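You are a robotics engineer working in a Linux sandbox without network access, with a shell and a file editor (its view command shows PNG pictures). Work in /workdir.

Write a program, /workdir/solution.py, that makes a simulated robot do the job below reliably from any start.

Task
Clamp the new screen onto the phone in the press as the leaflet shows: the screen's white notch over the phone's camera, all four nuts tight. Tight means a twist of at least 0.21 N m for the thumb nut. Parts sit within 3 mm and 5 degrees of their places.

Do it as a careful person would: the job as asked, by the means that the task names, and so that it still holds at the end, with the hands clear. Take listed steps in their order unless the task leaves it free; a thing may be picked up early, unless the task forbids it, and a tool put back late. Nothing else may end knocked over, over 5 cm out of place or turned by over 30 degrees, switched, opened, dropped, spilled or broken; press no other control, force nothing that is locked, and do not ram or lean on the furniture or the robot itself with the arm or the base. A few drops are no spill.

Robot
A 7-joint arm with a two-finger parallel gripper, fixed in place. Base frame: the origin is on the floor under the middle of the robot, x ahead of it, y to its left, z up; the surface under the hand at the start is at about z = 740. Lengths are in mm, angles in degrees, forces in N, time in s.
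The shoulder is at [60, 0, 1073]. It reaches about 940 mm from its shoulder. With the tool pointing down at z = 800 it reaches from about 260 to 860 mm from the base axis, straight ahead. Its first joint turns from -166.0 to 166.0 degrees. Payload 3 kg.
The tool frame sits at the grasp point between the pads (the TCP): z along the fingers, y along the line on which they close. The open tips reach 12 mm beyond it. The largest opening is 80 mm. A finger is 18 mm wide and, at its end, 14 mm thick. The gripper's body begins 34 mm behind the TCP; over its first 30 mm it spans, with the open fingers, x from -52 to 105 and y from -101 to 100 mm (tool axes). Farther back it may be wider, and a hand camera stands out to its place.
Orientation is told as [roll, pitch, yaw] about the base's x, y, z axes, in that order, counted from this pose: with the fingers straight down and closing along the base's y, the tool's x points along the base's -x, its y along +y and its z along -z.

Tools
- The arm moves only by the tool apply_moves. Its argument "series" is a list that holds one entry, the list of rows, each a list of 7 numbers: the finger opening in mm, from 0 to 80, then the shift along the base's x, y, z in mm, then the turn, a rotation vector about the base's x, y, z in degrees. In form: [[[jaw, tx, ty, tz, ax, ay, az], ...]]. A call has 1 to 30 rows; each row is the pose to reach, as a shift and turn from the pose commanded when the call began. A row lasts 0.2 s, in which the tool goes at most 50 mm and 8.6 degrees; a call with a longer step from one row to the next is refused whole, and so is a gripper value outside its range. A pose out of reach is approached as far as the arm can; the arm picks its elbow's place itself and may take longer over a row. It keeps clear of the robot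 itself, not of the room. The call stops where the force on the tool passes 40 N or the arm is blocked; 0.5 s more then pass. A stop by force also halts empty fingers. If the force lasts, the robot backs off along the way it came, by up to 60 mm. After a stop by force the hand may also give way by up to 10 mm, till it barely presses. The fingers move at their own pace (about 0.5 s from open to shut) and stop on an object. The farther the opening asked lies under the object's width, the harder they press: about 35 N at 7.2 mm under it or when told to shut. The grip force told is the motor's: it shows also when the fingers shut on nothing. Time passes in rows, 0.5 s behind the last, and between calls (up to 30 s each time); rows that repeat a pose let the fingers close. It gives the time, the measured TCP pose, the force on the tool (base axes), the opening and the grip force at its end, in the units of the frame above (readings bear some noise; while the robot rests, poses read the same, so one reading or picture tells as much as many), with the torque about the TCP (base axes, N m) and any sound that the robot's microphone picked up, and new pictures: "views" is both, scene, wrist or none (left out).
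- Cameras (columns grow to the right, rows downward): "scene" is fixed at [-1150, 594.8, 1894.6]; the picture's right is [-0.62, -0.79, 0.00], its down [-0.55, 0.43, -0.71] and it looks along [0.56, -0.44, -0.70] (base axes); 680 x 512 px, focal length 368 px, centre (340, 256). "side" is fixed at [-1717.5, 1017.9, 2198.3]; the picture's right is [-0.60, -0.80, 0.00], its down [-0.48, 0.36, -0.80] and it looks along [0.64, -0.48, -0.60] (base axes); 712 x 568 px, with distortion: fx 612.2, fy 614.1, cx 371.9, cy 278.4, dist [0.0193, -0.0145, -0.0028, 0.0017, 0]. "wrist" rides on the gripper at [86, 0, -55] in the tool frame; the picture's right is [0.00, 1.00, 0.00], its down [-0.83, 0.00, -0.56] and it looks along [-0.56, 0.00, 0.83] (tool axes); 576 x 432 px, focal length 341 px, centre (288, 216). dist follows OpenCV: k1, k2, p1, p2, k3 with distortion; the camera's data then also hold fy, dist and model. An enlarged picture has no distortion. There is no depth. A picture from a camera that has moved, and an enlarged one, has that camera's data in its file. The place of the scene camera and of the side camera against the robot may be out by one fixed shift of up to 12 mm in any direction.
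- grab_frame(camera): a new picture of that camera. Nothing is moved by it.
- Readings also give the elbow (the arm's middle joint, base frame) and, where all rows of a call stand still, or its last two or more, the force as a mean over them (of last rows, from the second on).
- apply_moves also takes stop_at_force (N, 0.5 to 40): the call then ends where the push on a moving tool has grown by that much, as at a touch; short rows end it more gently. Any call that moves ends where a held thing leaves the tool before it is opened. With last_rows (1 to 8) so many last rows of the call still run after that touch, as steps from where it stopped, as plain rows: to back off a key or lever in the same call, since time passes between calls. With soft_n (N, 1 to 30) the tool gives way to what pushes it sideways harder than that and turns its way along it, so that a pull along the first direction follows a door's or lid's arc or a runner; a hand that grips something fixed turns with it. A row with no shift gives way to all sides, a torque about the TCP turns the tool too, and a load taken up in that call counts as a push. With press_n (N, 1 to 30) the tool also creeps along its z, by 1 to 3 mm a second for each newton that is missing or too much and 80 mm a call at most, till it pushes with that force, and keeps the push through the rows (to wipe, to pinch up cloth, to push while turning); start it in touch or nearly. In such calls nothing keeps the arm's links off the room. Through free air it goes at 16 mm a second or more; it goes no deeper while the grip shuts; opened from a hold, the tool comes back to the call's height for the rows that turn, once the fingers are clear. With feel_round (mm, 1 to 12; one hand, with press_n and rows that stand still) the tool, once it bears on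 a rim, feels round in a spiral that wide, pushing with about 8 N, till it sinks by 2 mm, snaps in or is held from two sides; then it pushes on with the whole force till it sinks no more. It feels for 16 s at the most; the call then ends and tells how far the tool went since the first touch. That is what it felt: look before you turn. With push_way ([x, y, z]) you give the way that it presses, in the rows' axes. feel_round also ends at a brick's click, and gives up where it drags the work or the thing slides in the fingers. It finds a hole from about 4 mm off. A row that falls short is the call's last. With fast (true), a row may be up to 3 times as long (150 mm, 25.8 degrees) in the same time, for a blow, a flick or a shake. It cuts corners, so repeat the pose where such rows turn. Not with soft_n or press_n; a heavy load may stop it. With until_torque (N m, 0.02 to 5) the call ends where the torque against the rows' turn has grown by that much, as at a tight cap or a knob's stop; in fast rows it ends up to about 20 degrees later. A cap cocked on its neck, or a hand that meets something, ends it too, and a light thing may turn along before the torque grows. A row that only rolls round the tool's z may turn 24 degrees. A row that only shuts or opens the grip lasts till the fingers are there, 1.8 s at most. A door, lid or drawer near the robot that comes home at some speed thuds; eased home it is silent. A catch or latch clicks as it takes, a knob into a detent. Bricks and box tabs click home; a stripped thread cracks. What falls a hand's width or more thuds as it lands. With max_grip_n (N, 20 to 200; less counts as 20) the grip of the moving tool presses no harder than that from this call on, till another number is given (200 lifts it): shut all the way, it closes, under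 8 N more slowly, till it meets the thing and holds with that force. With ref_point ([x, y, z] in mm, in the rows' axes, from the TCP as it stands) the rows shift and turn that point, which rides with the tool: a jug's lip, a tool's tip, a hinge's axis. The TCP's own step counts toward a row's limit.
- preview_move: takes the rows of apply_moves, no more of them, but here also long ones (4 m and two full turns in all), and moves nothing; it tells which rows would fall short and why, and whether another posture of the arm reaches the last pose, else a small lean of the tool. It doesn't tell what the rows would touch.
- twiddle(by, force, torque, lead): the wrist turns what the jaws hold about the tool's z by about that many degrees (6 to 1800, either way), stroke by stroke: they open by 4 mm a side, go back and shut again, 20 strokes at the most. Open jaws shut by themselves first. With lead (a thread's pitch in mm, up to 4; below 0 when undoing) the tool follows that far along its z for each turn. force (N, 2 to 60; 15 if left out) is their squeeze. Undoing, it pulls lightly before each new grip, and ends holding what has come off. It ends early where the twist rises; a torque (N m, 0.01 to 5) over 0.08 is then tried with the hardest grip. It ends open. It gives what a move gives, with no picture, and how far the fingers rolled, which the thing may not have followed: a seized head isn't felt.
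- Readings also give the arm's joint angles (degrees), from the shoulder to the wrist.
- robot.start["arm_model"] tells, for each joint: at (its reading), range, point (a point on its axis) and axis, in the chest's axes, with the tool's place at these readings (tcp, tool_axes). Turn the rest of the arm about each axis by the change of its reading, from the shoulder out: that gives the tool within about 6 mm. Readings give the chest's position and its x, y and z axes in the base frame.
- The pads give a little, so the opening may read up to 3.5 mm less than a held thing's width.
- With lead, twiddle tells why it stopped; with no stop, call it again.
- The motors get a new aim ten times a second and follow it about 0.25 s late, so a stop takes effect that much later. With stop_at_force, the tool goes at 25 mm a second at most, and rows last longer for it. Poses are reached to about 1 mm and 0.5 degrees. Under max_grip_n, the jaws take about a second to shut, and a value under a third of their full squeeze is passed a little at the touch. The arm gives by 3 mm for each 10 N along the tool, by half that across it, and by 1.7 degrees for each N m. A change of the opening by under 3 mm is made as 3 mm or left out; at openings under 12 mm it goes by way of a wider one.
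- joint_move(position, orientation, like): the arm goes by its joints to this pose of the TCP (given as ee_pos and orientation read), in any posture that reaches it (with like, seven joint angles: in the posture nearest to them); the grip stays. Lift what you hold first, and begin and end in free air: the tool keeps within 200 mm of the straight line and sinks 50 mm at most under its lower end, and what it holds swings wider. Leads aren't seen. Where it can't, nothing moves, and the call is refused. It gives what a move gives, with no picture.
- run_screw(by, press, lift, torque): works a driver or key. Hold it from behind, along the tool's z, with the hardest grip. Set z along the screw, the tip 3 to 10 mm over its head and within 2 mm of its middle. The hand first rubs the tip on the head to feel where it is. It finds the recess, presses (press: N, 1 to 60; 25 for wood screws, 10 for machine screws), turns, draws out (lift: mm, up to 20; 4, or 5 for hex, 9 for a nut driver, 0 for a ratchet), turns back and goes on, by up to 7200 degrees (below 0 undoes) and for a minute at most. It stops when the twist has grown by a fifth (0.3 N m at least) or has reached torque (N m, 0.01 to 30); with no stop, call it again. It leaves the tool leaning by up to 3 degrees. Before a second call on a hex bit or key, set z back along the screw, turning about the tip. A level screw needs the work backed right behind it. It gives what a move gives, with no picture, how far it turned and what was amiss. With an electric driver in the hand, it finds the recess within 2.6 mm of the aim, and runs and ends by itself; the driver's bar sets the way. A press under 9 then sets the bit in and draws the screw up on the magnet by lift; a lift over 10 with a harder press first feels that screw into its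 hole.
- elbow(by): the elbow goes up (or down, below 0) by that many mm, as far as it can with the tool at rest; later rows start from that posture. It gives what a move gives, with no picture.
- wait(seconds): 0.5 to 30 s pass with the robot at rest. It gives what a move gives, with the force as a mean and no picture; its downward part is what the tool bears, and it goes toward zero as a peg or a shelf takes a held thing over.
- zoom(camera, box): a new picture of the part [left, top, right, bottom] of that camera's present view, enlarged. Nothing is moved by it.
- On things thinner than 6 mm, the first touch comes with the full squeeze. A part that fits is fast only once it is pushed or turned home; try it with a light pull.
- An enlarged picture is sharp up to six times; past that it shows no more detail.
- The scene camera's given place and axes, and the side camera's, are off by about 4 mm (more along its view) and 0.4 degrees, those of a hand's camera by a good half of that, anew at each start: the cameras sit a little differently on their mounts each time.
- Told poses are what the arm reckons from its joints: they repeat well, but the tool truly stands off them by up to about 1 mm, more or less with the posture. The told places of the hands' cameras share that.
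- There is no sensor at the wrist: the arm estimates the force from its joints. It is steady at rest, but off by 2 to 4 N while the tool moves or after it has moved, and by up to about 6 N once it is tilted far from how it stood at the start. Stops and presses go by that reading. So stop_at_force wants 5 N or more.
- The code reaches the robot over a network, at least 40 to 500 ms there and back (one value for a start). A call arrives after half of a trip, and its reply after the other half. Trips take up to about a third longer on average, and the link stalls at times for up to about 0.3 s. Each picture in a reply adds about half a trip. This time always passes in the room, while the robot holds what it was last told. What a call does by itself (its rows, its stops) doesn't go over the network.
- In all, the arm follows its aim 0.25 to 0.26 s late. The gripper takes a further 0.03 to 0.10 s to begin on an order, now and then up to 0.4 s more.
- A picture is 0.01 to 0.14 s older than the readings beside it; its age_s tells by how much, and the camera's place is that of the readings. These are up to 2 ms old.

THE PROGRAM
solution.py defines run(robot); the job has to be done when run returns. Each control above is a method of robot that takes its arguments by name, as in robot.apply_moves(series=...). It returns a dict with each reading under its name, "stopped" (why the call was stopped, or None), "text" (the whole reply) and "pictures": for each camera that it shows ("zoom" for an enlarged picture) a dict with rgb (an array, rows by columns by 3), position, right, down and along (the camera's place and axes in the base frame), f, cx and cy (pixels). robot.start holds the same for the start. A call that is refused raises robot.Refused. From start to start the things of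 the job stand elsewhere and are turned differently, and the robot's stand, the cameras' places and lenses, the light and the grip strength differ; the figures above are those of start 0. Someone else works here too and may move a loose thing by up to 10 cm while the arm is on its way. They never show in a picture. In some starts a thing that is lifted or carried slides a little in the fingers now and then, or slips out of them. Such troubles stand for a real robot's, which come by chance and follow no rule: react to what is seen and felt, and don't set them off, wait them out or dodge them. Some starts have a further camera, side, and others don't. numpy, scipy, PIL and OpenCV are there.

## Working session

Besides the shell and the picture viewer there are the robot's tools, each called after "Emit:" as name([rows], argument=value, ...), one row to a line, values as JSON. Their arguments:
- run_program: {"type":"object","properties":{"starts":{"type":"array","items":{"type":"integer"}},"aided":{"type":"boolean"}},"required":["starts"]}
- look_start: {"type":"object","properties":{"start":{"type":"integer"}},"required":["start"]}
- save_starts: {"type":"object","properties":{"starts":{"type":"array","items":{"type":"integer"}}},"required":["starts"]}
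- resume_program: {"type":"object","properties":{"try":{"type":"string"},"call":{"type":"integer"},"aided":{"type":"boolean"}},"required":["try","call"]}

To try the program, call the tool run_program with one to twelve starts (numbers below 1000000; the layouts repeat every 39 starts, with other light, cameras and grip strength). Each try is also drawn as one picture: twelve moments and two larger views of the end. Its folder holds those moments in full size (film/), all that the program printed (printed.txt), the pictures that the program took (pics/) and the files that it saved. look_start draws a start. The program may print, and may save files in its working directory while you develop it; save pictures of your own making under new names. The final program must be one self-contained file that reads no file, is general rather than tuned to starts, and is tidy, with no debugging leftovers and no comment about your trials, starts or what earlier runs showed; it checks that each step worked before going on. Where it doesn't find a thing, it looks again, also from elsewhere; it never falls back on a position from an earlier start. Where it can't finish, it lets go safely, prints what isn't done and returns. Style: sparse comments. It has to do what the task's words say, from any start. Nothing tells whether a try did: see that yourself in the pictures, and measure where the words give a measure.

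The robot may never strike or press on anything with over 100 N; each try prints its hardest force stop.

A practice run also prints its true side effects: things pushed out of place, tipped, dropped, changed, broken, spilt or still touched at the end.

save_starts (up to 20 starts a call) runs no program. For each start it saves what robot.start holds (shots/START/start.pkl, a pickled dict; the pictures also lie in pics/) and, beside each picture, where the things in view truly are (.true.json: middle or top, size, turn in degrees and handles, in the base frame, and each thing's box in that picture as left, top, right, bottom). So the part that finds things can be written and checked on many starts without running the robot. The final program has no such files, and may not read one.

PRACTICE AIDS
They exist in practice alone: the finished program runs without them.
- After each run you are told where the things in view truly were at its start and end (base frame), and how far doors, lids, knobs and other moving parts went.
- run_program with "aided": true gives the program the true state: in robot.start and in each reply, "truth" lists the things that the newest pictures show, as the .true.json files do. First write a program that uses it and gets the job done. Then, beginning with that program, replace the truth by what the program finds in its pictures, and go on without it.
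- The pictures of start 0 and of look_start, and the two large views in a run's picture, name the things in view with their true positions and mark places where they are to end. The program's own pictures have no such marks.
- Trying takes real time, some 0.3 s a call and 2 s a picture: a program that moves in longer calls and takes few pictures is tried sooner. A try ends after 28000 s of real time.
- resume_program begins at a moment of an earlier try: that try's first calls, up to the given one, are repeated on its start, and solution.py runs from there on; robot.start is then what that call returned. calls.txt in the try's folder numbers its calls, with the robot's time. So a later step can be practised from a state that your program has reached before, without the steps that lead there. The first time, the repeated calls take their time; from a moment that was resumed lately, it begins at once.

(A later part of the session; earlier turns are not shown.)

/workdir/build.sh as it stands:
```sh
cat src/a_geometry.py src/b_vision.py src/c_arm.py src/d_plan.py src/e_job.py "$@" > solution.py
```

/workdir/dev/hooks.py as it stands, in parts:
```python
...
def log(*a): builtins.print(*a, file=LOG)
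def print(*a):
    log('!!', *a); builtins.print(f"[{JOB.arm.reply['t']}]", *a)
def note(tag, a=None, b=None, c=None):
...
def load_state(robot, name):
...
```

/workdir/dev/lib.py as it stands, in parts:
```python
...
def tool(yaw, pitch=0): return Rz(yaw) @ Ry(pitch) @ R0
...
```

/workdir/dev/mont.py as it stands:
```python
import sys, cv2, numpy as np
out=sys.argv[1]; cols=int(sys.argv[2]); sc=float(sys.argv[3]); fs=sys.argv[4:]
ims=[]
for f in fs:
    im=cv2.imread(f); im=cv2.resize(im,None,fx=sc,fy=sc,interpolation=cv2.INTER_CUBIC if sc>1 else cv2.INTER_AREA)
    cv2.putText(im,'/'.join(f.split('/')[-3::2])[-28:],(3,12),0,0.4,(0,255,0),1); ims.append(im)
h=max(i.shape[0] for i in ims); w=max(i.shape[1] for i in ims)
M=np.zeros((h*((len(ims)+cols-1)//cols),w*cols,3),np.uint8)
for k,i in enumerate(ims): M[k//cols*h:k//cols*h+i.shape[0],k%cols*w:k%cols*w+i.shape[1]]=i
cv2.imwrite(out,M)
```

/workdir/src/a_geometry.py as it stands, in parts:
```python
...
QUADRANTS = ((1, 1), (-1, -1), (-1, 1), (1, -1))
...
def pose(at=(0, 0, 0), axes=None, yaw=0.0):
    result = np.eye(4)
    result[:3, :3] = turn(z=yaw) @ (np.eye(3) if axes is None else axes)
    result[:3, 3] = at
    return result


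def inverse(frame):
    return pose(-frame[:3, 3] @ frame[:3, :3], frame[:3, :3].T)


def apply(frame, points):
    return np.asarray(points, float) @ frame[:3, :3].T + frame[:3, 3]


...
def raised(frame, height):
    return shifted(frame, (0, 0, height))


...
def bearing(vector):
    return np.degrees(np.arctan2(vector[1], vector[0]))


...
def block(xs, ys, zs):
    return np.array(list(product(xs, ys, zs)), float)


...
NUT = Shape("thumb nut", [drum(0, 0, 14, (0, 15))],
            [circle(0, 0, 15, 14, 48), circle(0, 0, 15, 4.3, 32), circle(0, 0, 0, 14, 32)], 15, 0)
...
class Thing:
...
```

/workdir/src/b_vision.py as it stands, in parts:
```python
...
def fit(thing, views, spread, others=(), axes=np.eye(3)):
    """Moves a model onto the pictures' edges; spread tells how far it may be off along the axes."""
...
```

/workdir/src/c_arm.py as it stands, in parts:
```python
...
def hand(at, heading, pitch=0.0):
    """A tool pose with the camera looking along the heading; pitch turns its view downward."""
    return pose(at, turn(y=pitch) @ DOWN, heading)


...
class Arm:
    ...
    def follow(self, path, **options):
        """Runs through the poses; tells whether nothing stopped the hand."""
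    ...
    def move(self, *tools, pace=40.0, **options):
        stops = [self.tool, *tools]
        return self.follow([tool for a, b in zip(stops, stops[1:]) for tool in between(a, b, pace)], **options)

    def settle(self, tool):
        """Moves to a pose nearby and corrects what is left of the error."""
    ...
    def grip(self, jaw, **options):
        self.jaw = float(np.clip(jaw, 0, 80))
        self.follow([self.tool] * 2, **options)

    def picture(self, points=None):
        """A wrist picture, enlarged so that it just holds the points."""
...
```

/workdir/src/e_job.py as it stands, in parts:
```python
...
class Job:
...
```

```bash
cd /workdir; grep -v "parts:\|saved\|gripped" runs/010_start3/log.txt | cut -c1-190 | sed 's/  */ /g'; tail -3 runs/010_start3/calls.txt
```

```text
[1.95 0.45 0.87] [469.14 21.96 747.25]
76.7 PLAN corner guide cost 1.4 regrasp 9.4 tips [0. 6.5 6. ] pitch 0 open 40 twist 45 wd 265
84.9 hover: match 0.97 at [350.31 157.88 758.15] moved [-0.21 -0.29 -0.82] [-0.46 0.22 -0.05]
89.9 down: off [-0.01 -0.33 0.45] [-0.25 0.21 -0. ] F [-0.1, 1.2, 2.9] w 40.1 0.0 q7 -40.2 
98.0 held: match 0.94 at [496.86 82.64 821.58] moved [-0.06 -0.16 -0.11] [-0.08 -0.23 -0.18]
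98.0 base: match 0.96 at [468.91 22.05 774.43] moved [-0.23 0.09 0.18] [-0. -0. -0.05]
103.0 seated: off [-0.21 1.02 9.3 ] [-0.28 -0.07 0.06] F [-0.7, 0.5, 1.0] w 25.5 22.9 q7 -76.0 stopped in row 1: the force on the tool changed by as much as was aske
!! Trying again: the corner guide did not go in.
108.9 held: match 0.94 at [496.16 82.88 821.76] moved [-0.28 -0.37 -0.01] [-0.11 -0.11 -0.08]
108.9 base: match 0.97 at [468.83 22.32 774.55] moved [-0.08 0.27 0.12] [-0. -0. 0.14]
113.0 seated: off [-0.25 -0.78 0.46] [ 0.1 0.03 -0.16] F [0.6, 0.3, 2.9] w 25.5 23.0 q7 -76.4 
115.7 check: match 0.96 at [496.44 83.66 770.01] moved [-0.13 0.34 0.46] [ 0.02 -0.06 -0.19]
121.8 PLAN corner guide cost 1.7 regrasp 9.4 tips [6.5 0. 6. ] pitch 0 open 40 twist 65 wd 321
130.5 hover: match 0.98 at [309.95 309.51 758.04] moved [-0.31 -0.27 0.11] [-0.94 -0.04 0.1 ]
135.4 down: off [ 0.13 0.48 -0.14] [-0.16 -0.07 -0.24] F [0.7, 0.5, 3.1] w 39.5 0.0 q7 -46.2 
144.6 held: match 0.91 at [498.24 -37.95 821.15] moved [ 0.3 -0.09 0.23] [-0.2 -0.1 0.07]
144.6 base: match 0.86 at [469.21 22.84 774.55] moved [ 0.38 0.52 -0. ] [ 0. -0. 0.01]
149.7 seated: off [ 0.57 -0.24 9.04] [-0.13 -0.1 0.09] F [-1.2, 0.1, 3.2] w 25.5 23.1 q7 -94.3 stopped in row 1: the force on the tool changed by as much as was aske
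!! Trying again: the corner guide did not go in.
155.3 held: match 0.88 at [498.35 -37.35 821.81] moved [-0.46 0.15 -0.36] [-0.17 -0.25 -0.08]
155.3 base: match 0.91 at [469.06 22.59 774.24] moved [-0.15 -0.26 -0.3 ] [ 0. -0. -0.13]
160.3 seated: off [ 0.07 -0.14 0.4 ] [-0.3 -0.15 0.15] F [-0.8, 1.0, 2.2] w 25.5 23.0 q7 -93.8 
163.0 check: match 0.96 at [498.49 -37.71 769.8 ] moved [ 0.11 -0.04 0.56] [-0.04 -0.05 -0.29]
169.7 PLAN corner guide cost 1.5 regrasp 9.4 tips [0. 6.5 6. ] pitch 0 open 40 twist 45 wd 444
178.0 hover: match 0.00 at [405.66 403.08 757.23] moved [0. 0. 0.] [0. 0. 0.]
!! Trying again: the corner guide is not where it was.
183.7 PLAN corner guide cost 1.3 regrasp 9.4 tips [6.5 0. 6. ] pitch 0 open 40 twist 33 wd 542
191.6 hover: match 0.94 at [440.57 482.93 757.94] moved [-0.73 -0.77 1.61] [-0.12 0.36 -0.16]
196.5 down: off [-0.7 -0.21 -0.04] [ 0.09 0.06 -0.29] F [-0.3, 2.1, 2.0] w 39.5 0.1 q7 -15.5 
205.5 held: match 0.96 at [439.14 82.56 821.96] moved [-0.66 -0.4 0.12] [-0.22 -0.04 -0.09]
205.5 base: match 0.95 at [468.6 22.25 774.5 ] moved [-0.46 -0.33 0.25] [-0. 0. 0.03]
210.5 seated: off [ 0.04 -0.2 0.23] [-0.11 0.09 0.29] F [-1.3, -0.4, 1.5] w 25.5 22.9 q7 -57.7 
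213.2 check: match 0.96 at [439.39 82.57 769.98] moved [0.14 0.08 0.48] [-0.1 0.03 0.46]
218.9 PLAN corner guide cost 1.5 regrasp 9.5 tips [0. 6.5 6. ] pitch 0 open 40 twist 42 wd 355
227.8 hover: match 0.99 at [352.61 324.97 758.03] moved [-0.18 0.25 -1.45] [-0.5 0.65 -0.06]
232.8 down: off [ 1.22 0.24 -0.22] [-0.16 0.25 0.08] F [-0.9, -1.6, 0.5] w 40.1 0.0 q7 -7.0 
241.4 held: match 0.94 at [441.9 -38.65 821.54] moved [ 1.16 -0.07 0.01] [-0.14 0.46 -0.2 ]
241.4 base: match 0.99 at [469.04 22.57 774.58] moved [0.44 0.31 0.08] [-0. 0. 0.1]
246.4 seated: off [ 0.08 -0.29 0.58] [-0.18 0.41 -0.1 ] F [-0.6, 0.2, 2.6] w 25.6 23.2 q7 -66.7 
249.1 check: match 0.96 at [441.86 -38.5 770.18] moved [ 0.56 -0.07 0.6 ] [-0.04 -0.29 -0.37]
255.2 PLAN phone cost 13.6 regrasp 12.2 tips [0. 0. 6.68] pitch 16 open 70 twist 87 wd 468
265.1 hover: match 1.00 at [596.78 73.78 752.49] moved [-0.25 0.26 -0.32] [-0.04 0.9 0.03]
269.9 down: off [ 0.41 -0.01 0.21] [-0.02 -0.01 -0.07] F [-1.0, 0.4, 1.4] w 69.5 0.1 q7 -39.2 
279.7 held: match 1.00 at [468.88 22.73 815.44] moved [0.17 0.06 0.07] [ 0.08 -0.01 0.02]
279.7 base: match 0.96 at [469.16 22.69 774.37] moved [ 0.11 0.12 -0.21] [ 0. 0. -0.19]
284.9 seated: off [ 0.56 -0.74 0.29] [ 0.1 -0.11 0.09] F [0.3, 0.1, 1.2] w 55.3 23.3 q7 -29.2 
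288.0 check: match 1.00 at [469.91 21.9 764.57] moved [ 0.75 -0.79 0.7 ] [-0.17 -0.15 0.08]
291.2 PLAN screen cost 3.4 regrasp 11.3 tips [ 0. 0. -2.5] pitch 0 open 68 twist 57 wd 428
299.1 hover: match 1.00 at [479.92 277.13 757.56] moved [ 0.19 -0.12 -0.26] [ 0.32 -0.4 0.02]
303.5 down: off [-0.79 -0. -0.26] [-0. 0.07 0.17] F [-0.2, 2.4, 4.0] w 68.0 0.1 q7 -17.3 
312.1 held: match 1.00 at [468.02 22.11 813.92] moved [-0.84 -0.07 0.87] [0.8 0.59 0. ]
312.1 base: match 0.91 at [469.08 22.44 774.42] moved [-0.07 -0.25 0.05] [-0. -0. 0.14]
316.9 seated: off [-0.35 -0.51 0.5 ] [0.11 0.31 0.06] F [-1.1, 3.2, 2.0] w 53.2 23.1 q7 -45.0 
319.6 check: match 0.97 at [468.84 21.87 770.76] moved [-0.24 -0.57 1.35] [ 0.09 -0.24 0.09]
326.8 PLAN press pad cost 2.0 regrasp 9.6 tips [0. 0. 2.5] pitch 0 open 70 twist 97 wd 278
336.9 hover: match 1.00 at [ 366.76 -161.75 752.88] moved [-0.07 -0.37 -0.43] [-0.13 0.21 -0.04]
341.7 down: off [-0.25 0.64 0.22] [0.42 0.03 0.36] F [-1.2, -0.4, 3.0] w 69.9 0.1 q7 -40.1 
351.8 held: match 1.00 at [468.58 22.75 813.91] moved [-0.57 0.53 -2.56] [-0.35 0.25 0.09]
351.8 base: match 1.00 at [469.01 22.06 774.64] moved [-0.07 -0.38 0.23] [ 0. -0. 0.03]
356.4 seated: off [-0.49 0.17 0.37] [-0.13 -0.03 0.12] F [-0.9, 0.8, 1.6] w 53.4 22.7 q7 -39.0 
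359.2 check: match 1.00 at [468.36 21.57 776.49] moved [-0.65 -0.49 0.84] [ 0.02 -0.07 0.14]
365.9 PLAN clamp bridge cost 3.5 regrasp 9.8 tips [ 0. 0. 23.8] pitch 0 open 36 twist 74 wd 194
!! Trying again: the hand did not get where it was sent.
379.5 PLAN clamp bridge cost 4.5 regrasp 9.8 tips [ 0. 0. 27.46] pitch 24 open 36 twist 68 wd 213
389.5 hover: match 0.98 at [324.01 -31.08 763.68] moved [-0.55 0.51 0.1 ] [2.55 1.99 0.46]
394.7 down: off [ 0.03 0.53 -0.49] [0.05 0.37 0.29] F [-0.4, 3.1, 0.7] w 36.1 0.1 q7 -8.1 
406.1 held: match 1.00 at [470.53 -4.33 828.44] moved [ 0.93 -0.55 0.8 ] [ 0.17 0.08 -0.23]
406.1 base: match 0.97 at [469.27 22.41 774.32] moved [ 0.27 0.35 -0.32] [-0. 0. -0.08]
411.9 seated: off [ 0.03 -0.33 0.52] [-0.2 0.11 0.05] F [1.2, -0.9, 2.3] w 21.7 23.3 q7 -19.9 
414.5 check: match 1.00 at [469.26 -2.91 776.6 ] moved [-0.34 0.68 0.77] [-0.27 0.71 0.38]
420.2 PLAN clamp bridge cost 2.3 regrasp 9.9 tips [ 0. 0. 23.8] pitch 0 open 36 twist -62 wd 378
430.6 hover: match 0.87 at [ 505.43 -196.69 763.31] moved [-1.62 -0.43 1.39] [-1. 1.73 -0.22]
436.1 down: off [ 0.28 0.26 -0.93] [ 0.1 -0.02 -0.04] F [-1.8, 1.0, 1.9] w 35.9 0.1 q7 3.5 
446.3 held: match 0.77 at [467.6 48.08 828.19] moved [-1.33 -0.6 0.52] [-0.62 -0.06 -0.09]
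446.3 base: match 0.93 at [468.84 22.11 774.84] moved [-0.44 -0.3 0.51] [-0. 0. 0.07]
450.8 seated: off [ 0.7 0.25 41.64] [ 0.06 -0.35 -0.13] F [-2.1, 1.5, 1.4] w 22.2 23.0 q7 -22.6 stopped in row 2: the force on the tool changed by as much as was aske
!! Trying again: the clamp bridge did not go in.
456.8 held: match 0.77 at [467.88 48.22 827.97] moved [-0.08 -0.09 -0.1 ] [-0.58 0.24 -0.04]
456.8 base: match 0.94 at [468.83 22.19 774.71] moved [-0. 0.08 -0.12] [-0. 0. -0.03]
461.1 seated: off [ 0.69 0.57 41.55] [-0.13 0. -0.05] F [-2.3, 0.8, 1.0] w 22.2 22.8 q7 -23.4 stopped in row 1: the force on the tool changed by as much as was aske
!! Trying again: the clamp bridge did not go in.
467.2 held: match 0.81 at [468.65 47.11 827.7 ] moved [-0.19 -0.53 0.43] [-0.57 -0.09 -0.07]
467.2 base: match 0.92 at [468.81 22.03 774.9 ] moved [-0.03 -0.16 0.18] [-0. 0. -0.03]
471.5 seated: off [-0.12 0.67 41.6 ] [ 0.01 -0.08 0.01] F [-0.6, 0.2, 1.4] w 22.2 22.8 q7 -24.4 stopped in row 1: the force on the tool changed by as much as was aske
!! Trying again: the clamp bridge did not go in.
477.6 held: match 0.81 at [468.43 47.51 827.9 ] moved [ 0.34 0.31 -0.29] [-0.78 0.15 0.14]
477.6 base: match 0.94 at [468.82 22.15 774.86] moved [ 0.01 0.12 -0.03] [-0. 0. 0.05]
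483.2 seated: off [0.28 0.01 0.94] [-0.27 -0.02 0.01] F [0.7, -1.5, 3.8] w 21.5 23.2 q7 -35.4 
485.8 check: match 0.99 at [468.56 47.52 775.66] moved [ 0.09 -0.63 -0.7 ] [ 0.15 -0.07 -0.12]
492.3 PLAN thumb nut cost 0.9 regrasp 9.0 tips [0. 0. 4.] pitch 0 open 42 twist 29 wd 345
500.7 hover: match 0.96 at [ 390.05 -261.62 754.63] moved [-0.18 0.08 1.55] [1.15 0.38 0.11]
505.5 down: off [-0.15 0.01 -0.63] [-0.31 -0.3 -0.04] F [-3.0, 1.3, 1.9] w 41.8 0.0 q7 13.0 
516.1 held: match 0.83 at [426.5 45.68 820.11] moved [-0.22 -1.54 0.28] [-0.21 0.52 -0. ]
516.1 base: match 0.94 at [468.66 21.74 774.86] moved [-0.16 -0.41 -0. ] [ 0. 0. -0.02]
520.4 seated: off [ 0.54 -0.35 0.43] [ 0.06 0.16 -0.12] F [-0.9, -0.3, 1.6] w 26.4 23.1 q7 8.2 
!! cpu 76.168976266 539.653341293335
405 518.7 s apply_moves
406 519.5 s apply_moves
407 520.4 s apply_moves
```

```bash
cd /workdir; cat > dev/h4.py <<'E'

def run(robot):
    job = load_state(robot, '/workdir/runs/010_start3/nut.pkl'); arm = job.arm
    arm.picture(apply(arm.tool, block((-25, 25), (-25, 25), (0, 40))))
    for k in range(3):
        arm.move(raised(arm.tool, -1.5), stop_at_force=8)
        print(arm.tool[:3, 3], arm.reply['force'], arm.reply['stopped'])
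        if arm.reply['stopped']: break
    arm.picture(apply(arm.tool, block((-25, 25), (-25, 25), (0, 40))))
    for k in range(4):
        r = arm.note(robot.twiddle(by=720, force=15, torque=0.06, lead=1.25))
        print(r['text'], {k: v for k, v in r.items() if k not in ('text', 'pictures')} if k == 0 else '')
        arm.picture(apply(arm.tool, block((-25, 25), (-25, 25), (0, 40))))
E
sh build.sh dev/hooks.py dev/h4.py
```

```text
(no output)
```

Emit:
resume_program(try="runs/010_start3", call=407)

```text
start 3: the program ran to its end; ended at 690 s after 13 calls; force stops 0; side effects: none; picture: runs/011_start3/film.png
truly, at the start (base frame, mm): press base middle [469.0, 23.0, 773.0], turned -89.0 degrees; corner guide middle [310.0, 310.0, 756.0], turned -65.0 degrees; corner guide middle [405.0, 404.0, 756.0], turned -175.0 degrees; corner guide middle [441.0, 484.0, 756.0], turned 85.0 degrees; corner guide middle [350.0, 159.0, 756.0], turned -16.0 degrees; screenless phone middle [597.0, 74.0, 750.0], turned -84.0 degrees; new screen middle [480.0, 278.0, 755.0], turned -90.0 degrees; rubber press pad middle [367.0, -161.0, 751.0], turned -110.0 degrees; clamp bridge middle [322.0, -30.0, 762.0], turned -23.0 degrees; clamp bridge middle [503.0, -196.0, 762.0], turned 4.0 degrees; thumb nut middle [414.0, -337.0, 753.0], turned -90.0 degrees; thumb nut middle [550.0, -271.0, 753.0], turned 36.0 degrees; thumb nut middle [575.0, -323.0, 753.0], turned -10.0 degrees; thumb nut middle [389.0, -261.0, 753.0], turned -68.0 degrees; grey work mat middle [481.0, 63.0, 747.0], turned -90.0 degrees; screen press leaflet middle [803.0, 110.0, 873.0], turned -93.0 degrees
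truly, at the end (base frame, mm): press base middle [469.0, 23.0, 773.0], turned -89.0 degrees; corner guide middle [499.0, -37.0, 768.0], turned -89.0 degrees; corner guide middle [441.0, -38.0, 768.0], turned -179.0 degrees; corner guide middle [439.0, 83.0, 768.0], turned 91.0 degrees; corner guide middle [497.0, 84.0, 768.0], turned 2.0 degrees; screenless phone middle [470.0, 23.0, 762.0], turned -89.0 degrees; new screen middle [469.0, 23.0, 768.0], turned -89.0 degrees; rubber press pad middle [468.0, 22.0, 774.0], turned -89.0 degrees; clamp bridge middle [469.0, -2.0, 774.0], turned -89.0 degrees; clamp bridge middle [468.0, 48.0, 774.0], turned 91.0 degrees; thumb nut middle [414.0, -337.0, 753.0], turned -90.0 degrees; thumb nut middle [550.0, -271.0, 753.0], turned 36.0 degrees; thumb nut middle [575.0, -323.0, 753.0], turned -10.0 degrees; thumb nut middle [426.0, 48.0, 799.0], turned -170.0 degrees; grey work mat middle [481.0, 63.0, 747.0], turned -90.0 degrees; screen press leaflet middle [803.0, 110.0, 873.0], turned -93.0 degrees
.   48.6 816. ] [-0.4, 2.0, 2.5] None
[523.6] [426.8  48.4 813.8] [-2.5, 1.8, 1.8] stopped in row 1: the force on the tool changed by as much as was asked; the commanded pose now lies on the row's line, as far along as the tool got
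[596.6] t: 596.6
ee_pos: [426.3, 48.4, 812.3]
orientation: [-1.0, -0.9, 41.7]
force: [-2.0, 0.7, 0.3]
mean force: [-1.65, 0.8, 0.09]
torque: [-0.1, -0.29, 0.09]
gripper_width: 40.7
grasp_force: 0.2
joint angles: [-15.4, 7.4, 19.5, 161.4, -14.5, 10.7, -23.5]
elbow: [181.0, -4.9, 1376.0]
chest position: [0.1, 0.1, 1073.1]
chest axes: [[1.0, 0.0, 0.0], [0.0, 1.0, 0.0], [0.0, 0.0, 1.0]]
fingers rolled: 711.0
strokes: 8 {'stopped': None, 't': 596.6, 'ee_pos': [426.3, 48.4, 812.3], 'orientation': [-1.0, -0.9, 41.7], 'force': [-2.0, 0.7, 0.3], 'mean force': [-1.65, 0.8, 0.09], 'torque': [-0.1, -0.29, 0.09], 'gripper_width': 40.7, 'grasp_force': 0.2, 'joint angles': [-15.4, 7.4, 19.5, 161.4, -14.5, 10.7, -23.5], 'elbow': [181.0, -4.9, 1376.0], 'chest position': [0.1, 0.1, 1073.1], 'chest axes': [[1.0, 0.0, 0.0], [0.0, 1.0, 0.0], [0.0, 0.0, 1.0]], 'fingers rolled': 711.0, 'strokes': 8}
[613.4] t: 613.4
ee_pos: [426.3, 48.6, 812.1]
orientation: [0.5, -1.0, -43.0]
force: [-1.1, 0.9, 2.4]
mean force: [-1.09, 0.97, 2.42]
torque: [-0.03, -0.2, 0.11]
gripper_width: 39.5
grasp_force: 0.0
joint angles: [1.6, 6.9, 4.9, 161.5, -5.5, 10.7, 54.8]
elbow: [179.0, 9.9, 1377.0]
chest position: [0.1, 0.1, 1073.1]
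chest axes: [[1.0, 0.0, 0.0], [0.0, 1.0, 0.0], [0.0, 0.0, 1.0]]
fingers rolled: 85.0
strokes: 3
stopped: the twist at the wrist rose to the torque asked for 
[636.2] t: 636.2
ee_pos: [426.4, 49.1, 811.5]
orientation: [-0.9, 0.0, 77.1]
force: [-1.9, -0.1, 3.6]
mean force: [-1.87, -0.05, 3.66]
torque: [0.0, -0.19, -0.08]
gripper_width: 39.5
grasp_force: 0.1
joint angles: [-18.4, 7.8, 22.2, 160.9, -16.4, 11.4, -57.5]
elbow: [182.2, -7.9, 1376.1]
chest position: [0.1, 0.1, 1073.1]
chest axes: [[1.0, 0.0, 0.0], [0.0, 1.0, 0.0], [0.0, 0.0, 1.0]]
fingers rolled: 61.0
strokes: 3
stopped: the twist at the wrist rose to the torque asked for 
[690.2] t: 690.2
ee_pos: [426.5, 49.9, 810.7]
orientation: [0.8, -0.3, -102.9]
force: [-1.6, 0.9, 1.3]
mean force: [-1.46, 0.52, 0.61]
torque: [-0.11, -0.16, 0.12]
gripper_width: 39.5
grasp_force: 0.1
joint angles: [43.6, 8.8, -30.7, 160.7, 19.4, 11.8, 97.1]
elbow: [175.0, 51.3, 1374.0]
chest position: [0.1, 0.1, 1073.1]
chest axes: [[1.0, 0.0, 0.0], [0.0, 1.0, 0.0], [0.0, 0.0, 1.0]]
fingers rolled: 720.0
strokes: 5
```

```bash
cd /workdir; ls runs/011_start3/pics | grep png; head -3 runs/011_start3/printed.txt; python3 dev/mont.py tmp/m.png 3 0.8 $(ls runs/011_start3/pics/*zoom.png | tail -6)
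```

```text
453_zoom.png
457_zoom.png
460_zoom.png
462_zoom.png
465_zoom.png
468_zoom.png
[521.5] [426.9  48.4 817. ] [0.4, 2.4, 3.1] None
[522.4] [427.   48.6 816. ] [-0.4, 2.0, 2.5] None
[523.6] [426.8  48.4 813.8] [-2.5, 1.8, 1.8] stopped in row 1: the force on the tool changed by as much as was asked; the commanded pose now lies on the row's line, as far along as the tool got
```

View /workdir/tmp/m.png

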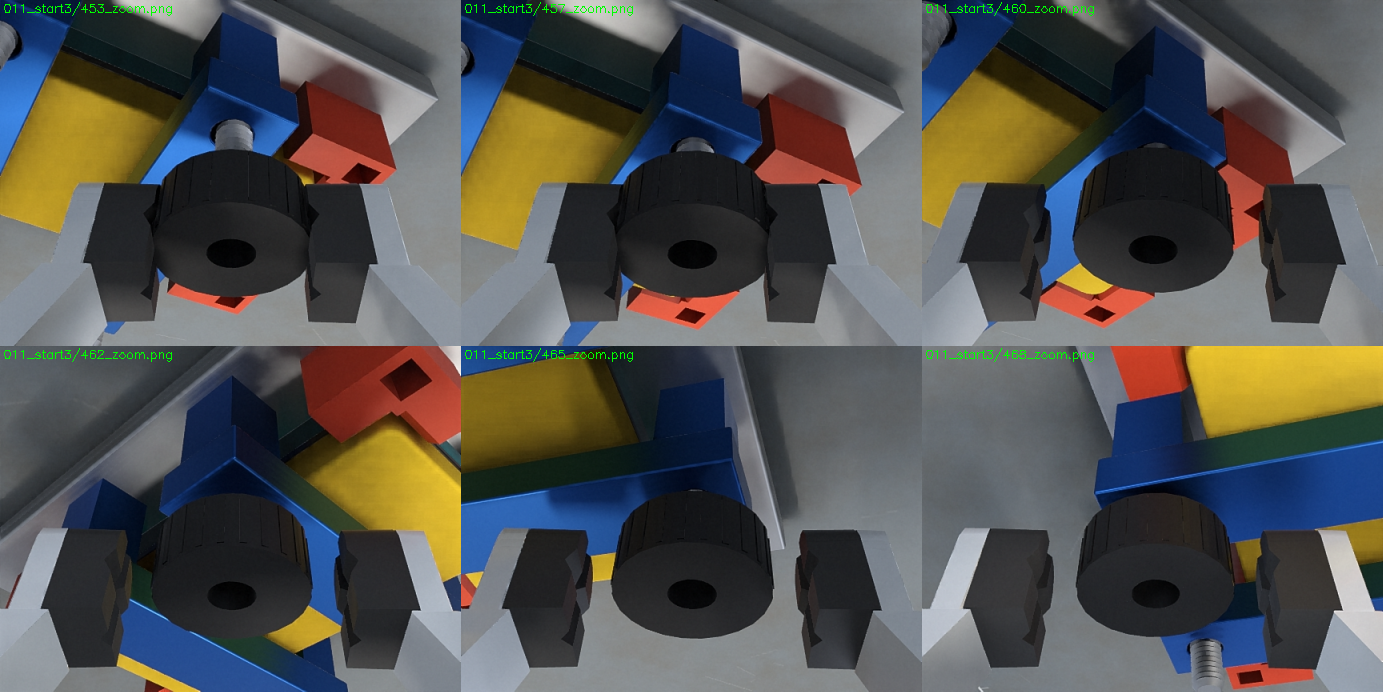

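```bash
cd /workdir; cat > dev/h4.py <<'E'

def run(robot):
    job = load_state(robot, '/workdir/runs/010_start3/nut.pkl'); arm = job.arm
    arm.move(raised(arm.tool, -6), stop_at_force=8)
    short = lambda r: ' | '.join(l for l in r['text'].split('\n') if l.split(':')[0] not in ('elbow', 'chest position', 'chest axes', 'force', 'grasp_force'))
    for k in range(3):
        r = arm.note(robot.twiddle(by=1800, force=15, torque=0.2, lead=1.25))
        print(short(r))
        if r['stopped']: break
    nut = Thing(NUT, job.base.pose @ pose((26, -42, 44)))
    nut = min((Thing(NUT, job.base.pose @ pose((26 * i, 42 * j, 44))) for i, j in QUADRANTS), key=lambda n: np.linalg.norm(n.middle - arm.tool[:3, 3]))
    seen = fit(nut, [arm.picture(nut.corners)], (2, 2, 3, 1, 1, 1)); print(seen.match, apply(inverse(job.base.pose), seen.pose[:3, 3]))
    at = seen.pose[:3, 3] + (0, 0, 15)
    for stroke in range(3):
        arm.jaw = 38; arm.move(hand(at, 100)); arm.settle(hand(at, 100))
        if stroke == 0:
            out = []
            for k in range(4):
                arm.follow([pose(yaw=0) @ hand(at, bearing(-arm.tool[:3, 0]) - 8)]); out.append(arm.reply['torque'][2])
            print('free', out)
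            arm.move(hand(at, 100)); arm.settle(hand(at, 100))
        arm.grip(0); arm.grip(0); out = []
        for k in range(14):
            arm.note(robot.apply_moves(series=[[[0, 0, 0, 0, 0, 0, -8]]]))
            out.append((round(bearing(-arm.tool[:3, 0])), arm.reply['torque'][2]))
            if 'sound' in arm.reply['text'] or 'crack' in arm.reply['text']: print(short(arm.reply))
        print(out, arm.reply['grasp_force'], arm.width)
        arm.grip(38); print('open', arm.reply['torque'])
        seen = fit(nut, [arm.picture(nut.corners)], (2, 2, 3, 1, 1, 1)); print(seen.match, apply(inverse(job.base.pose), seen.pose[:3, 3]))
E
sh build.sh dev/hooks.py dev/h4.py
```

```text
(no output)
```

Emit:
resume_program(try="runs/010_start3", call=407)

```text
start 3: the program ran to its end; ended at 752 s after 79 calls; force stops 0; side effects: none; picture: runs/012_start3/film.png
truly, at the start (base frame, mm): press base middle [469.0, 23.0, 773.0], turned -89.0 degrees; corner guide middle [310.0, 310.0, 756.0], turned -65.0 degrees; corner guide middle [405.0, 404.0, 756.0], turned -175.0 degrees; corner guide middle [441.0, 484.0, 756.0], turned 85.0 degrees; corner guide middle [350.0, 159.0, 756.0], turned -16.0 degrees; screenless phone middle [597.0, 74.0, 750.0], turned -84.0 degrees; new screen middle [480.0, 278.0, 755.0], turned -90.0 degrees; rubber press pad middle [367.0, -161.0, 751.0], turned -110.0 degrees; clamp bridge middle [322.0, -30.0, 762.0], turned -23.0 degrees; clamp bridge middle [503.0, -196.0, 762.0], turned 4.0 degrees; thumb nut middle [414.0, -337.0, 753.0], turned -90.0 degrees; thumb nut middle [550.0, -271.0, 753.0], turned 36.0 degrees; thumb nut middle [575.0, -323.0, 753.0], turned -10.0 degrees; thumb nut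 middle [389.0, -261.0, 753.0], turned -68.0 degrees; grey work mat middle [481.0, 63.0, 747.0], turned -90.0 degrees; screen press leaflet middle [803.0, 110.0, 873.0], turned -93.0 degrees
truly, at the end (base frame, mm): press base middle [467.0, 22.0, 773.0], turned -88.0 degrees; corner guide middle [498.0, -37.0, 768.0], turned -88.0 degrees; corner guide middle [441.0, -39.0, 768.0], turned -178.0 degrees; corner guide middle [436.0, 82.0, 768.0], turned 92.0 degrees; corner guide middle [494.0, 84.0, 768.0], turned 3.0 degrees; screenless phone middle [468.0, 22.0, 762.0], turned -88.0 degrees; new screen middle [467.0, 22.0, 768.0], turned -88.0 degrees; rubber press pad middle [466.0, 22.0, 774.0], turned -88.0 degrees; clamp bridge middle [468.0, -3.0, 774.0], turned -88.0 degrees; clamp bridge middle [466.0, 48.0, 774.0], turned 92.0 degrees; thumb nut middle [414.0, -337.0, 753.0], turned -90.0 degrees; thumb nut middle [424.0, 47.0, 797.0], turned -46.0 degrees; grey work mat middle [481.0, 63.0, 747.0], turned -90.0 degrees; screen press leaflet middle [803.0, 110.0, 873.0], turned -93.0 degrees
[582.9] t: 582.9 | ee_pos: [426.1, 48.7, 810.0] | orientation: [0.6, -0.1, -79.6] | mean force: [0.42, 1.2, 1.21] | torque: [-0.27, 0.11, 0.14] | gripper_width: 41.4 | joint angles: [4.4, 7.3, 2.7, 161.2, -2.3, 10.9, 88.9] | fingers rolled: 1010.0 | strokes: 7
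[644.1] t: 644.1 | ee_pos: [425.6, 47.8, 809.4] | orientation: [-0.1, -0.5, -141.1] | mean force: [0.18, -0.56, 0.78] | torque: [0.19, 0.0, 0.18] | gripper_width: 40.5 | joint angles: [68.4, 14.2, -51.3, 158.3, 40.3, 17.1, 119.9] | fingers rolled: 960.0 | strokes: 6
[676.1] t: 676.1 | ee_pos: [425.7, 47.7, 809.6] | orientation: [-0.1, -0.1, 29.5] | mean force: [-1.99, 0.19, 2.66] | torque: [-0.25, -0.19, 0.21] | gripper_width: 39.5 | joint angles: [27.3, 7.8, -17.1, 160.8, 10.9, 11.8, -29.8] | fingers rolled: 184.0 | strokes: 4 | stopped: the twist at the wrist rose to the torque asked for
[676.1] 0.9072164948453608 [-25.44 -43.35  43.88]
[685.3] free [0.04, 0.03, 0.24, 0.05]
[704.2] [(92, 0.32), (84, 0.07), (76, -0.08), (69, 0.61), (61, 0.4), (52, 0.48), (44, 0.26), (36, 0.23), (28, 0.23), (21, 0.48), (13, 0.46), (5, 0.4), (-4, 0.31), (-12, 0.12)] 22.6 26.4
[705.4] open [-0.23, -0.22, 0.14]
[705.4] 0.7938144329896907 [-25.01 -43.5   43.64]
[726.9] [(92, 0.27), (84, 0.17), (76, 0.07), (69, 0.26), (61, 0.6), (53, 0.51), (44, 0.31), (36, 0.28), (28, 0.08), (21, 0.43), (13, 0.45), (5, 0.44), (-4, 0.13), (-12, 0.12)] 23.0 26.8
[728.2] open [-0.11, -0.2, 0.01]
[728.2] 0.7835051546391752 [-25.09 -43.83  43.92]
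[749.3] [(92, 0.27), (84, 0.4), (76, 0.17), (68, 0.28), (61, 0.57), (53, 0.29), (44, 0.17), (36, 0.25), (28, 0.19), (21, 0.34), (12, 0.5), (4, 0.33), (-4, 0.49), (-12, 0.18)] 22.7 27.0
[751.2] open [-0.22, 0.08, 0.16]
[751.2] 0.8247422680412371 [-24.76 -43.98  43.77]
```

```bash
cd /workdir; cat runs/012_start3/printed.txt
```

```text
[582.9] t: 582.9 | ee_pos: [426.1, 48.7, 810.0] | orientation: [0.6, -0.1, -79.6] | mean force: [0.42, 1.2, 1.21] | torque: [-0.27, 0.11, 0.14] | gripper_width: 41.4 | joint angles: [4.4, 7.3, 2.7, 161.2, -2.3, 10.9, 88.9] | fingers rolled: 1010.0 | strokes: 7
[644.1] t: 644.1 | ee_pos: [425.6, 47.8, 809.4] | orientation: [-0.1, -0.5, -141.1] | mean force: [0.18, -0.56, 0.78] | torque: [0.19, 0.0, 0.18] | gripper_width: 40.5 | joint angles: [68.4, 14.2, -51.3, 158.3, 40.3, 17.1, 119.9] | fingers rolled: 960.0 | strokes: 6
[676.1] t: 676.1 | ee_pos: [425.7, 47.7, 809.6] | orientation: [-0.1, -0.1, 29.5] | mean force: [-1.99, 0.19, 2.66] | torque: [-0.25, -0.19, 0.21] | gripper_width: 39.5 | joint angles: [27.3, 7.8, -17.1, 160.8, 10.9, 11.8, -29.8] | fingers rolled: 184.0 | strokes: 4 | stopped: the twist at the wrist rose to the torque asked for
[676.1] 0.9072164948453608 [-25.44 -43.35  43.88]
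[685.3] free [0.04, 0.03, 0.24, 0.05]
[704.2] [(92, 0.32), (84, 0.07), (76, -0.08), (69, 0.61), (61, 0.4), (52, 0.48), (44, 0.26), (36, 0.23), (28, 0.23), (21, 0.48), (13, 0.46), (5, 0.4), (-4, 0.31), (-12, 0.12)] 22.6 26.4
[705.4] open [-0.23, -0.22, 0.14]
[705.4] 0.7938144329896907 [-25.01 -43.5   43.64]
[726.9] [(92, 0.27), (84, 0.17), (76, 0.07), (69, 0.26), (61, 0.6), (53, 0.51), (44, 0.31), (36, 0.28), (28, 0.08), (21, 0.43), (13, 0.45), (5, 0.44), (-4, 0.13), (-12, 0.12)] 23.0 26.8
[728.2] open [-0.11, -0.2, 0.01]
[728.2] 0.7835051546391752 [-25.09 -43.83  43.92]
[749.3] [(92, 0.27), (84, 0.4), (76, 0.17), (68, 0.28), (61, 0.57), (53, 0.29), (44, 0.17), (36, 0.25), (28, 0.19), (21, 0.34), (12, 0.5), (4, 0.33), (-4, 0.49), (-12, 0.18)] 22.7 27.0
[751.2] open [-0.22, 0.08, 0.16]
[751.2] 0.8247422680412371 [-24.76 -43.98  43.77]
```

```bash
cd /workdir; cat > dev/h5.py <<'E'

def run(robot):
    job = Job(robot); arm = job.arm
    for P, h in (((500, 60, 900), 80), ((700, 200, 900), -20)):
        goal = hand(P, h); arm.move(goal); cmd = goal[:3, 3].copy()
        def step(d, n=1, **o):
            nonlocal cmd
            arm.note(robot.apply_moves(series=[[[80, *(np.array(d) * (k + 1) / n).tolist(), 0, 0, 0] for k in range(n)]], **o)); cmd = cmd + d
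            return ' '.join(f'{v:.1f}' for v in arm.tool[:3, 3] - cmd)
        log('start', step((0, 0, 0)), '|', step((0, 0, 0)))
        for name, d, n, o in (('down3', (0, 0, -3), 1, {}), ('up3', (0, 0, 3), 1, {}), ('down3f', (0, 0, -3), 1, dict(stop_at_force=10)), ('up3', (0, 0, 3), 1, {}),
                              ('down3slow', (0, 0, -3), 6, {}), ('up3', (0, 0, 3), 1, {}), ('x.3', (0.3, 0, 0), 1, {}), ('y.3', (0, .3, 0), 1, {}), ('down10', (0, 0, -10), 1, dict(stop_at_force=10)), ('up10', (0, 0, 10), 1, {})):
            log(name, ' | '.join(step(d, n, **o) for k in range(7)))
E
sh build.sh dev/hooks.py dev/h5.py
```

```text
(no output)
```

Emit:
run_program(starts=[3], aided=true)

```text
start 3: the program ran to its end; ended at 148 s after 146 calls; force stops 0; side effects: none; picture: runs/013_start3/film.png
truly, at the start (base frame, mm): press base middle [469.0, 23.0, 773.0], turned -89.0 degrees; corner guide middle [310.0, 310.0, 756.0], turned -65.0 degrees; corner guide middle [405.0, 404.0, 756.0], turned -175.0 degrees; corner guide middle [441.0, 484.0, 756.0], turned 85.0 degrees; corner guide middle [350.0, 159.0, 756.0], turned -16.0 degrees; screenless phone middle [597.0, 74.0, 750.0], turned -84.0 degrees; new screen middle [480.0, 278.0, 755.0], turned -90.0 degrees; rubber press pad middle [367.0, -161.0, 751.0], turned -110.0 degrees; clamp bridge middle [322.0, -30.0, 762.0], turned -23.0 degrees; clamp bridge middle [503.0, -196.0, 762.0], turned 4.0 degrees; thumb nut middle [414.0, -337.0, 753.0], turned -90.0 degrees; thumb nut middle [550.0, -271.0, 753.0], turned 36.0 degrees; thumb nut middle [575.0, -323.0, 753.0], turned -10.0 degrees; thumb nut middle [389.0, -261.0, 753.0], turned -68.0 degrees; grey work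 mat middle [481.0, 63.0, 747.0], turned -90.0 degrees; screen press leaflet middle [803.0, 110.0, 873.0], turned -93.0 degrees
truly, at the end (base frame, mm): press base middle [469.0, 23.0, 773.0], turned -89.0 degrees; corner guide middle [310.0, 310.0, 756.0], turned -65.0 degrees; corner guide middle [405.0, 404.0, 756.0], turned -175.0 degrees; corner guide middle [441.0, 484.0, 756.0], turned 85.0 degrees; corner guide middle [350.0, 159.0, 756.0], turned -16.0 degrees; screenless phone middle [597.0, 74.0, 750.0], turned -84.0 degrees; new screen middle [480.0, 278.0, 755.0], turned -90.0 degrees; rubber press pad middle [367.0, -161.0, 751.0], turned -110.0 degrees; clamp bridge middle [322.0, -30.0, 762.0], turned -23.0 degrees; clamp bridge middle [503.0, -196.0, 762.0], turned 4.0 degrees; thumb nut middle [414.0, -337.0, 753.0], turned -90.0 degrees; thumb nut middle [550.0, -271.0, 753.0], turned 36.0 degrees; thumb nut middle [575.0, -323.0, 753.0], turned -10.0 degrees; thumb nut middle [389.0, -261.0, 753.0], turned -68.0 degrees; screen press leaflet middle [803.0, 110.0, 873.0], turned -93.0 degrees; grey work mat middle [481.0, 63.0, 747.0], turned -90.0 degrees
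```

```bash
cd /workdir; cat runs/013_start3/log.txt
```

```text
start 0.0 0.0 0.1 | 0.0 0.0 0.1
down3 -0.1 0.0 0.5 | -0.2 0.1 0.3 | 0.0 0.0 0.0 | 0.0 0.1 -0.3 | 0.1 0.1 -0.1 | 0.1 -0.1 0.0 | 0.0 -0.1 0.1
up3 0.1 0.2 0.7 | 0.2 0.2 0.4 | 0.0 0.0 -0.3 | 0.1 0.5 0.4 | 0.0 0.3 0.1 | 0.2 0.3 0.1 | 0.2 0.3 0.4
down3f 0.1 0.2 0.5 | 0.1 0.2 0.2 | 0.4 0.2 0.4 | 0.3 0.3 0.2 | 0.0 0.1 0.0 | 0.4 0.1 0.6 | 0.5 0.1 -0.2
up3 0.4 0.3 0.0 | 0.5 0.1 0.1 | 0.5 0.3 -0.1 | 0.3 0.3 0.5 | 0.4 -0.1 -0.1 | 0.1 0.1 0.2 | 0.0 0.1 -0.4
down3slow 0.0 0.1 -0.1 | -0.1 0.1 -0.2 | 0.2 0.3 0.3 | -0.2 -0.1 0.0 | -0.2 0.0 0.2 | -0.4 0.2 0.1 | -0.5 0.0 0.0
up3 -0.4 0.0 0.1 | -0.3 -0.1 0.1 | -0.3 0.0 0.6 | -0.2 -0.1 0.4 | -0.1 0.0 0.5 | 0.4 0.1 -0.6 | 0.4 0.2 -0.2
x.3 0.0 0.2 -0.3 | -0.3 0.2 -0.2 | -0.0 0.2 -0.2 | -0.3 0.0 0.0 | -0.1 0.1 0.1 | -0.3 0.2 0.1 | 0.4 0.3 0.0
y.3 0.5 0.0 0.0 | 0.5 -0.3 0.0 | 0.5 -0.6 0.0 | 0.5 0.2 0.1 | 0.5 -0.2 0.1 | 0.5 -0.5 0.1 | 0.3 0.3 -0.1
down10 0.3 0.3 -0.2 | 0.3 0.3 0.3 | 0.4 0.3 -0.1 | 0.5 -0.2 0.0 | -0.7 -0.4 -0.1 | 0.5 -0.7 -0.1 | -0.0 0.1 0.0
up10 -0.0 0.0 0.5 | -0.1 0.0 0.4 | -0.2 0.0 0.5 | 0.2 0.2 0.1 | 0.1 -0.1 0.0 | 0.2 0.1 -0.2 | -0.1 0.2 0.0
start 0.1 0.0 0.2 | 0.1 0.0 0.3
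down3 0.1 -0.1 0.2 | 0.1 0.0 0.0 | 0.4 0.2 -0.1 | 0.1 -0.1 -0.6 | 0.3 0.2 0.2 | 0.3 0.0 -0.5 | 0.5 0.2 0.1
up3 0.6 0.3 0.4 | 0.0 0.2 -0.3 | 0.1 0.2 0.1 | 0.0 0.2 0.2 | 0.1 -0.3 -0.4 | -0.1 -0.1 0.1 | 0.2 0.2 0.4
down3f 0.0 0.1 0.0 | -0.2 0.0 0.0 | -0.2 -0.2 -0.2 | 0.0 0.1 0.4 | 0.0 0.3 0.2 | -0.1 0.1 0.2 | 0.1 0.0 -0.1
up3 0.0 0.0 0.2 | -0.1 0.0 0.3 | -0.2 -0.1 0.2 | 0.1 0.0 0.3 | -0.1 0.1 0.4 | -0.1 0.0 0.5 | 0.0 0.4 0.0
down3slow 0.1 0.1 0.6 | -0.1 -0.1 0.2 | 0.6 0.3 0.2 | 0.6 0.3 0.1 | 0.6 0.1 0.1 | 0.4 0.1 -0.2 | 0.3 0.2 -0.4
up3 0.4 0.1 0.3 | 0.3 0.1 0.3 | 0.1 -0.1 0.5 | 0.0 -0.1 0.0 | 0.0 0.1 0.4 | 0.1 0.2 0.7 | 0.1 0.0 0.3
x.3 -0.2 -0.1 0.0 | 0.6 0.0 0.0 | 0.3 0.0 0.2 | 0.0 0.0 0.1 | 0.7 0.2 0.1 | 0.4 0.2 0.1 | 0.1 0.2 0.1
y.3 0.1 -0.1 0.1 | 0.1 -0.4 0.1 | 0.1 -0.7 0.1 | -0.2 -0.1 0.0 | -0.1 -0.5 0.0 | -0.1 -0.8 0.0 | -0.2 0.2 0.4
down10 -0.2 -0.0 0.2 | 0.0 -0.7 0.2 | -0.1 -0.3 0.1 | 0.0 -0.5 -0.1 | 0.0 -0.3 0.2 | 0.1 -0.3 0.8 | 0.1 -0.0 0.2
up10 0.1 -0.1 0.6 | 0.0 -0.5 0.2 | -0.3 -0.3 -0.4 | -0.3 -0.4 0.1 | -0.6 -0.6 -0.5 | 0.1 -0.1 -0.3 | -0.1 0.1 -0.1
```

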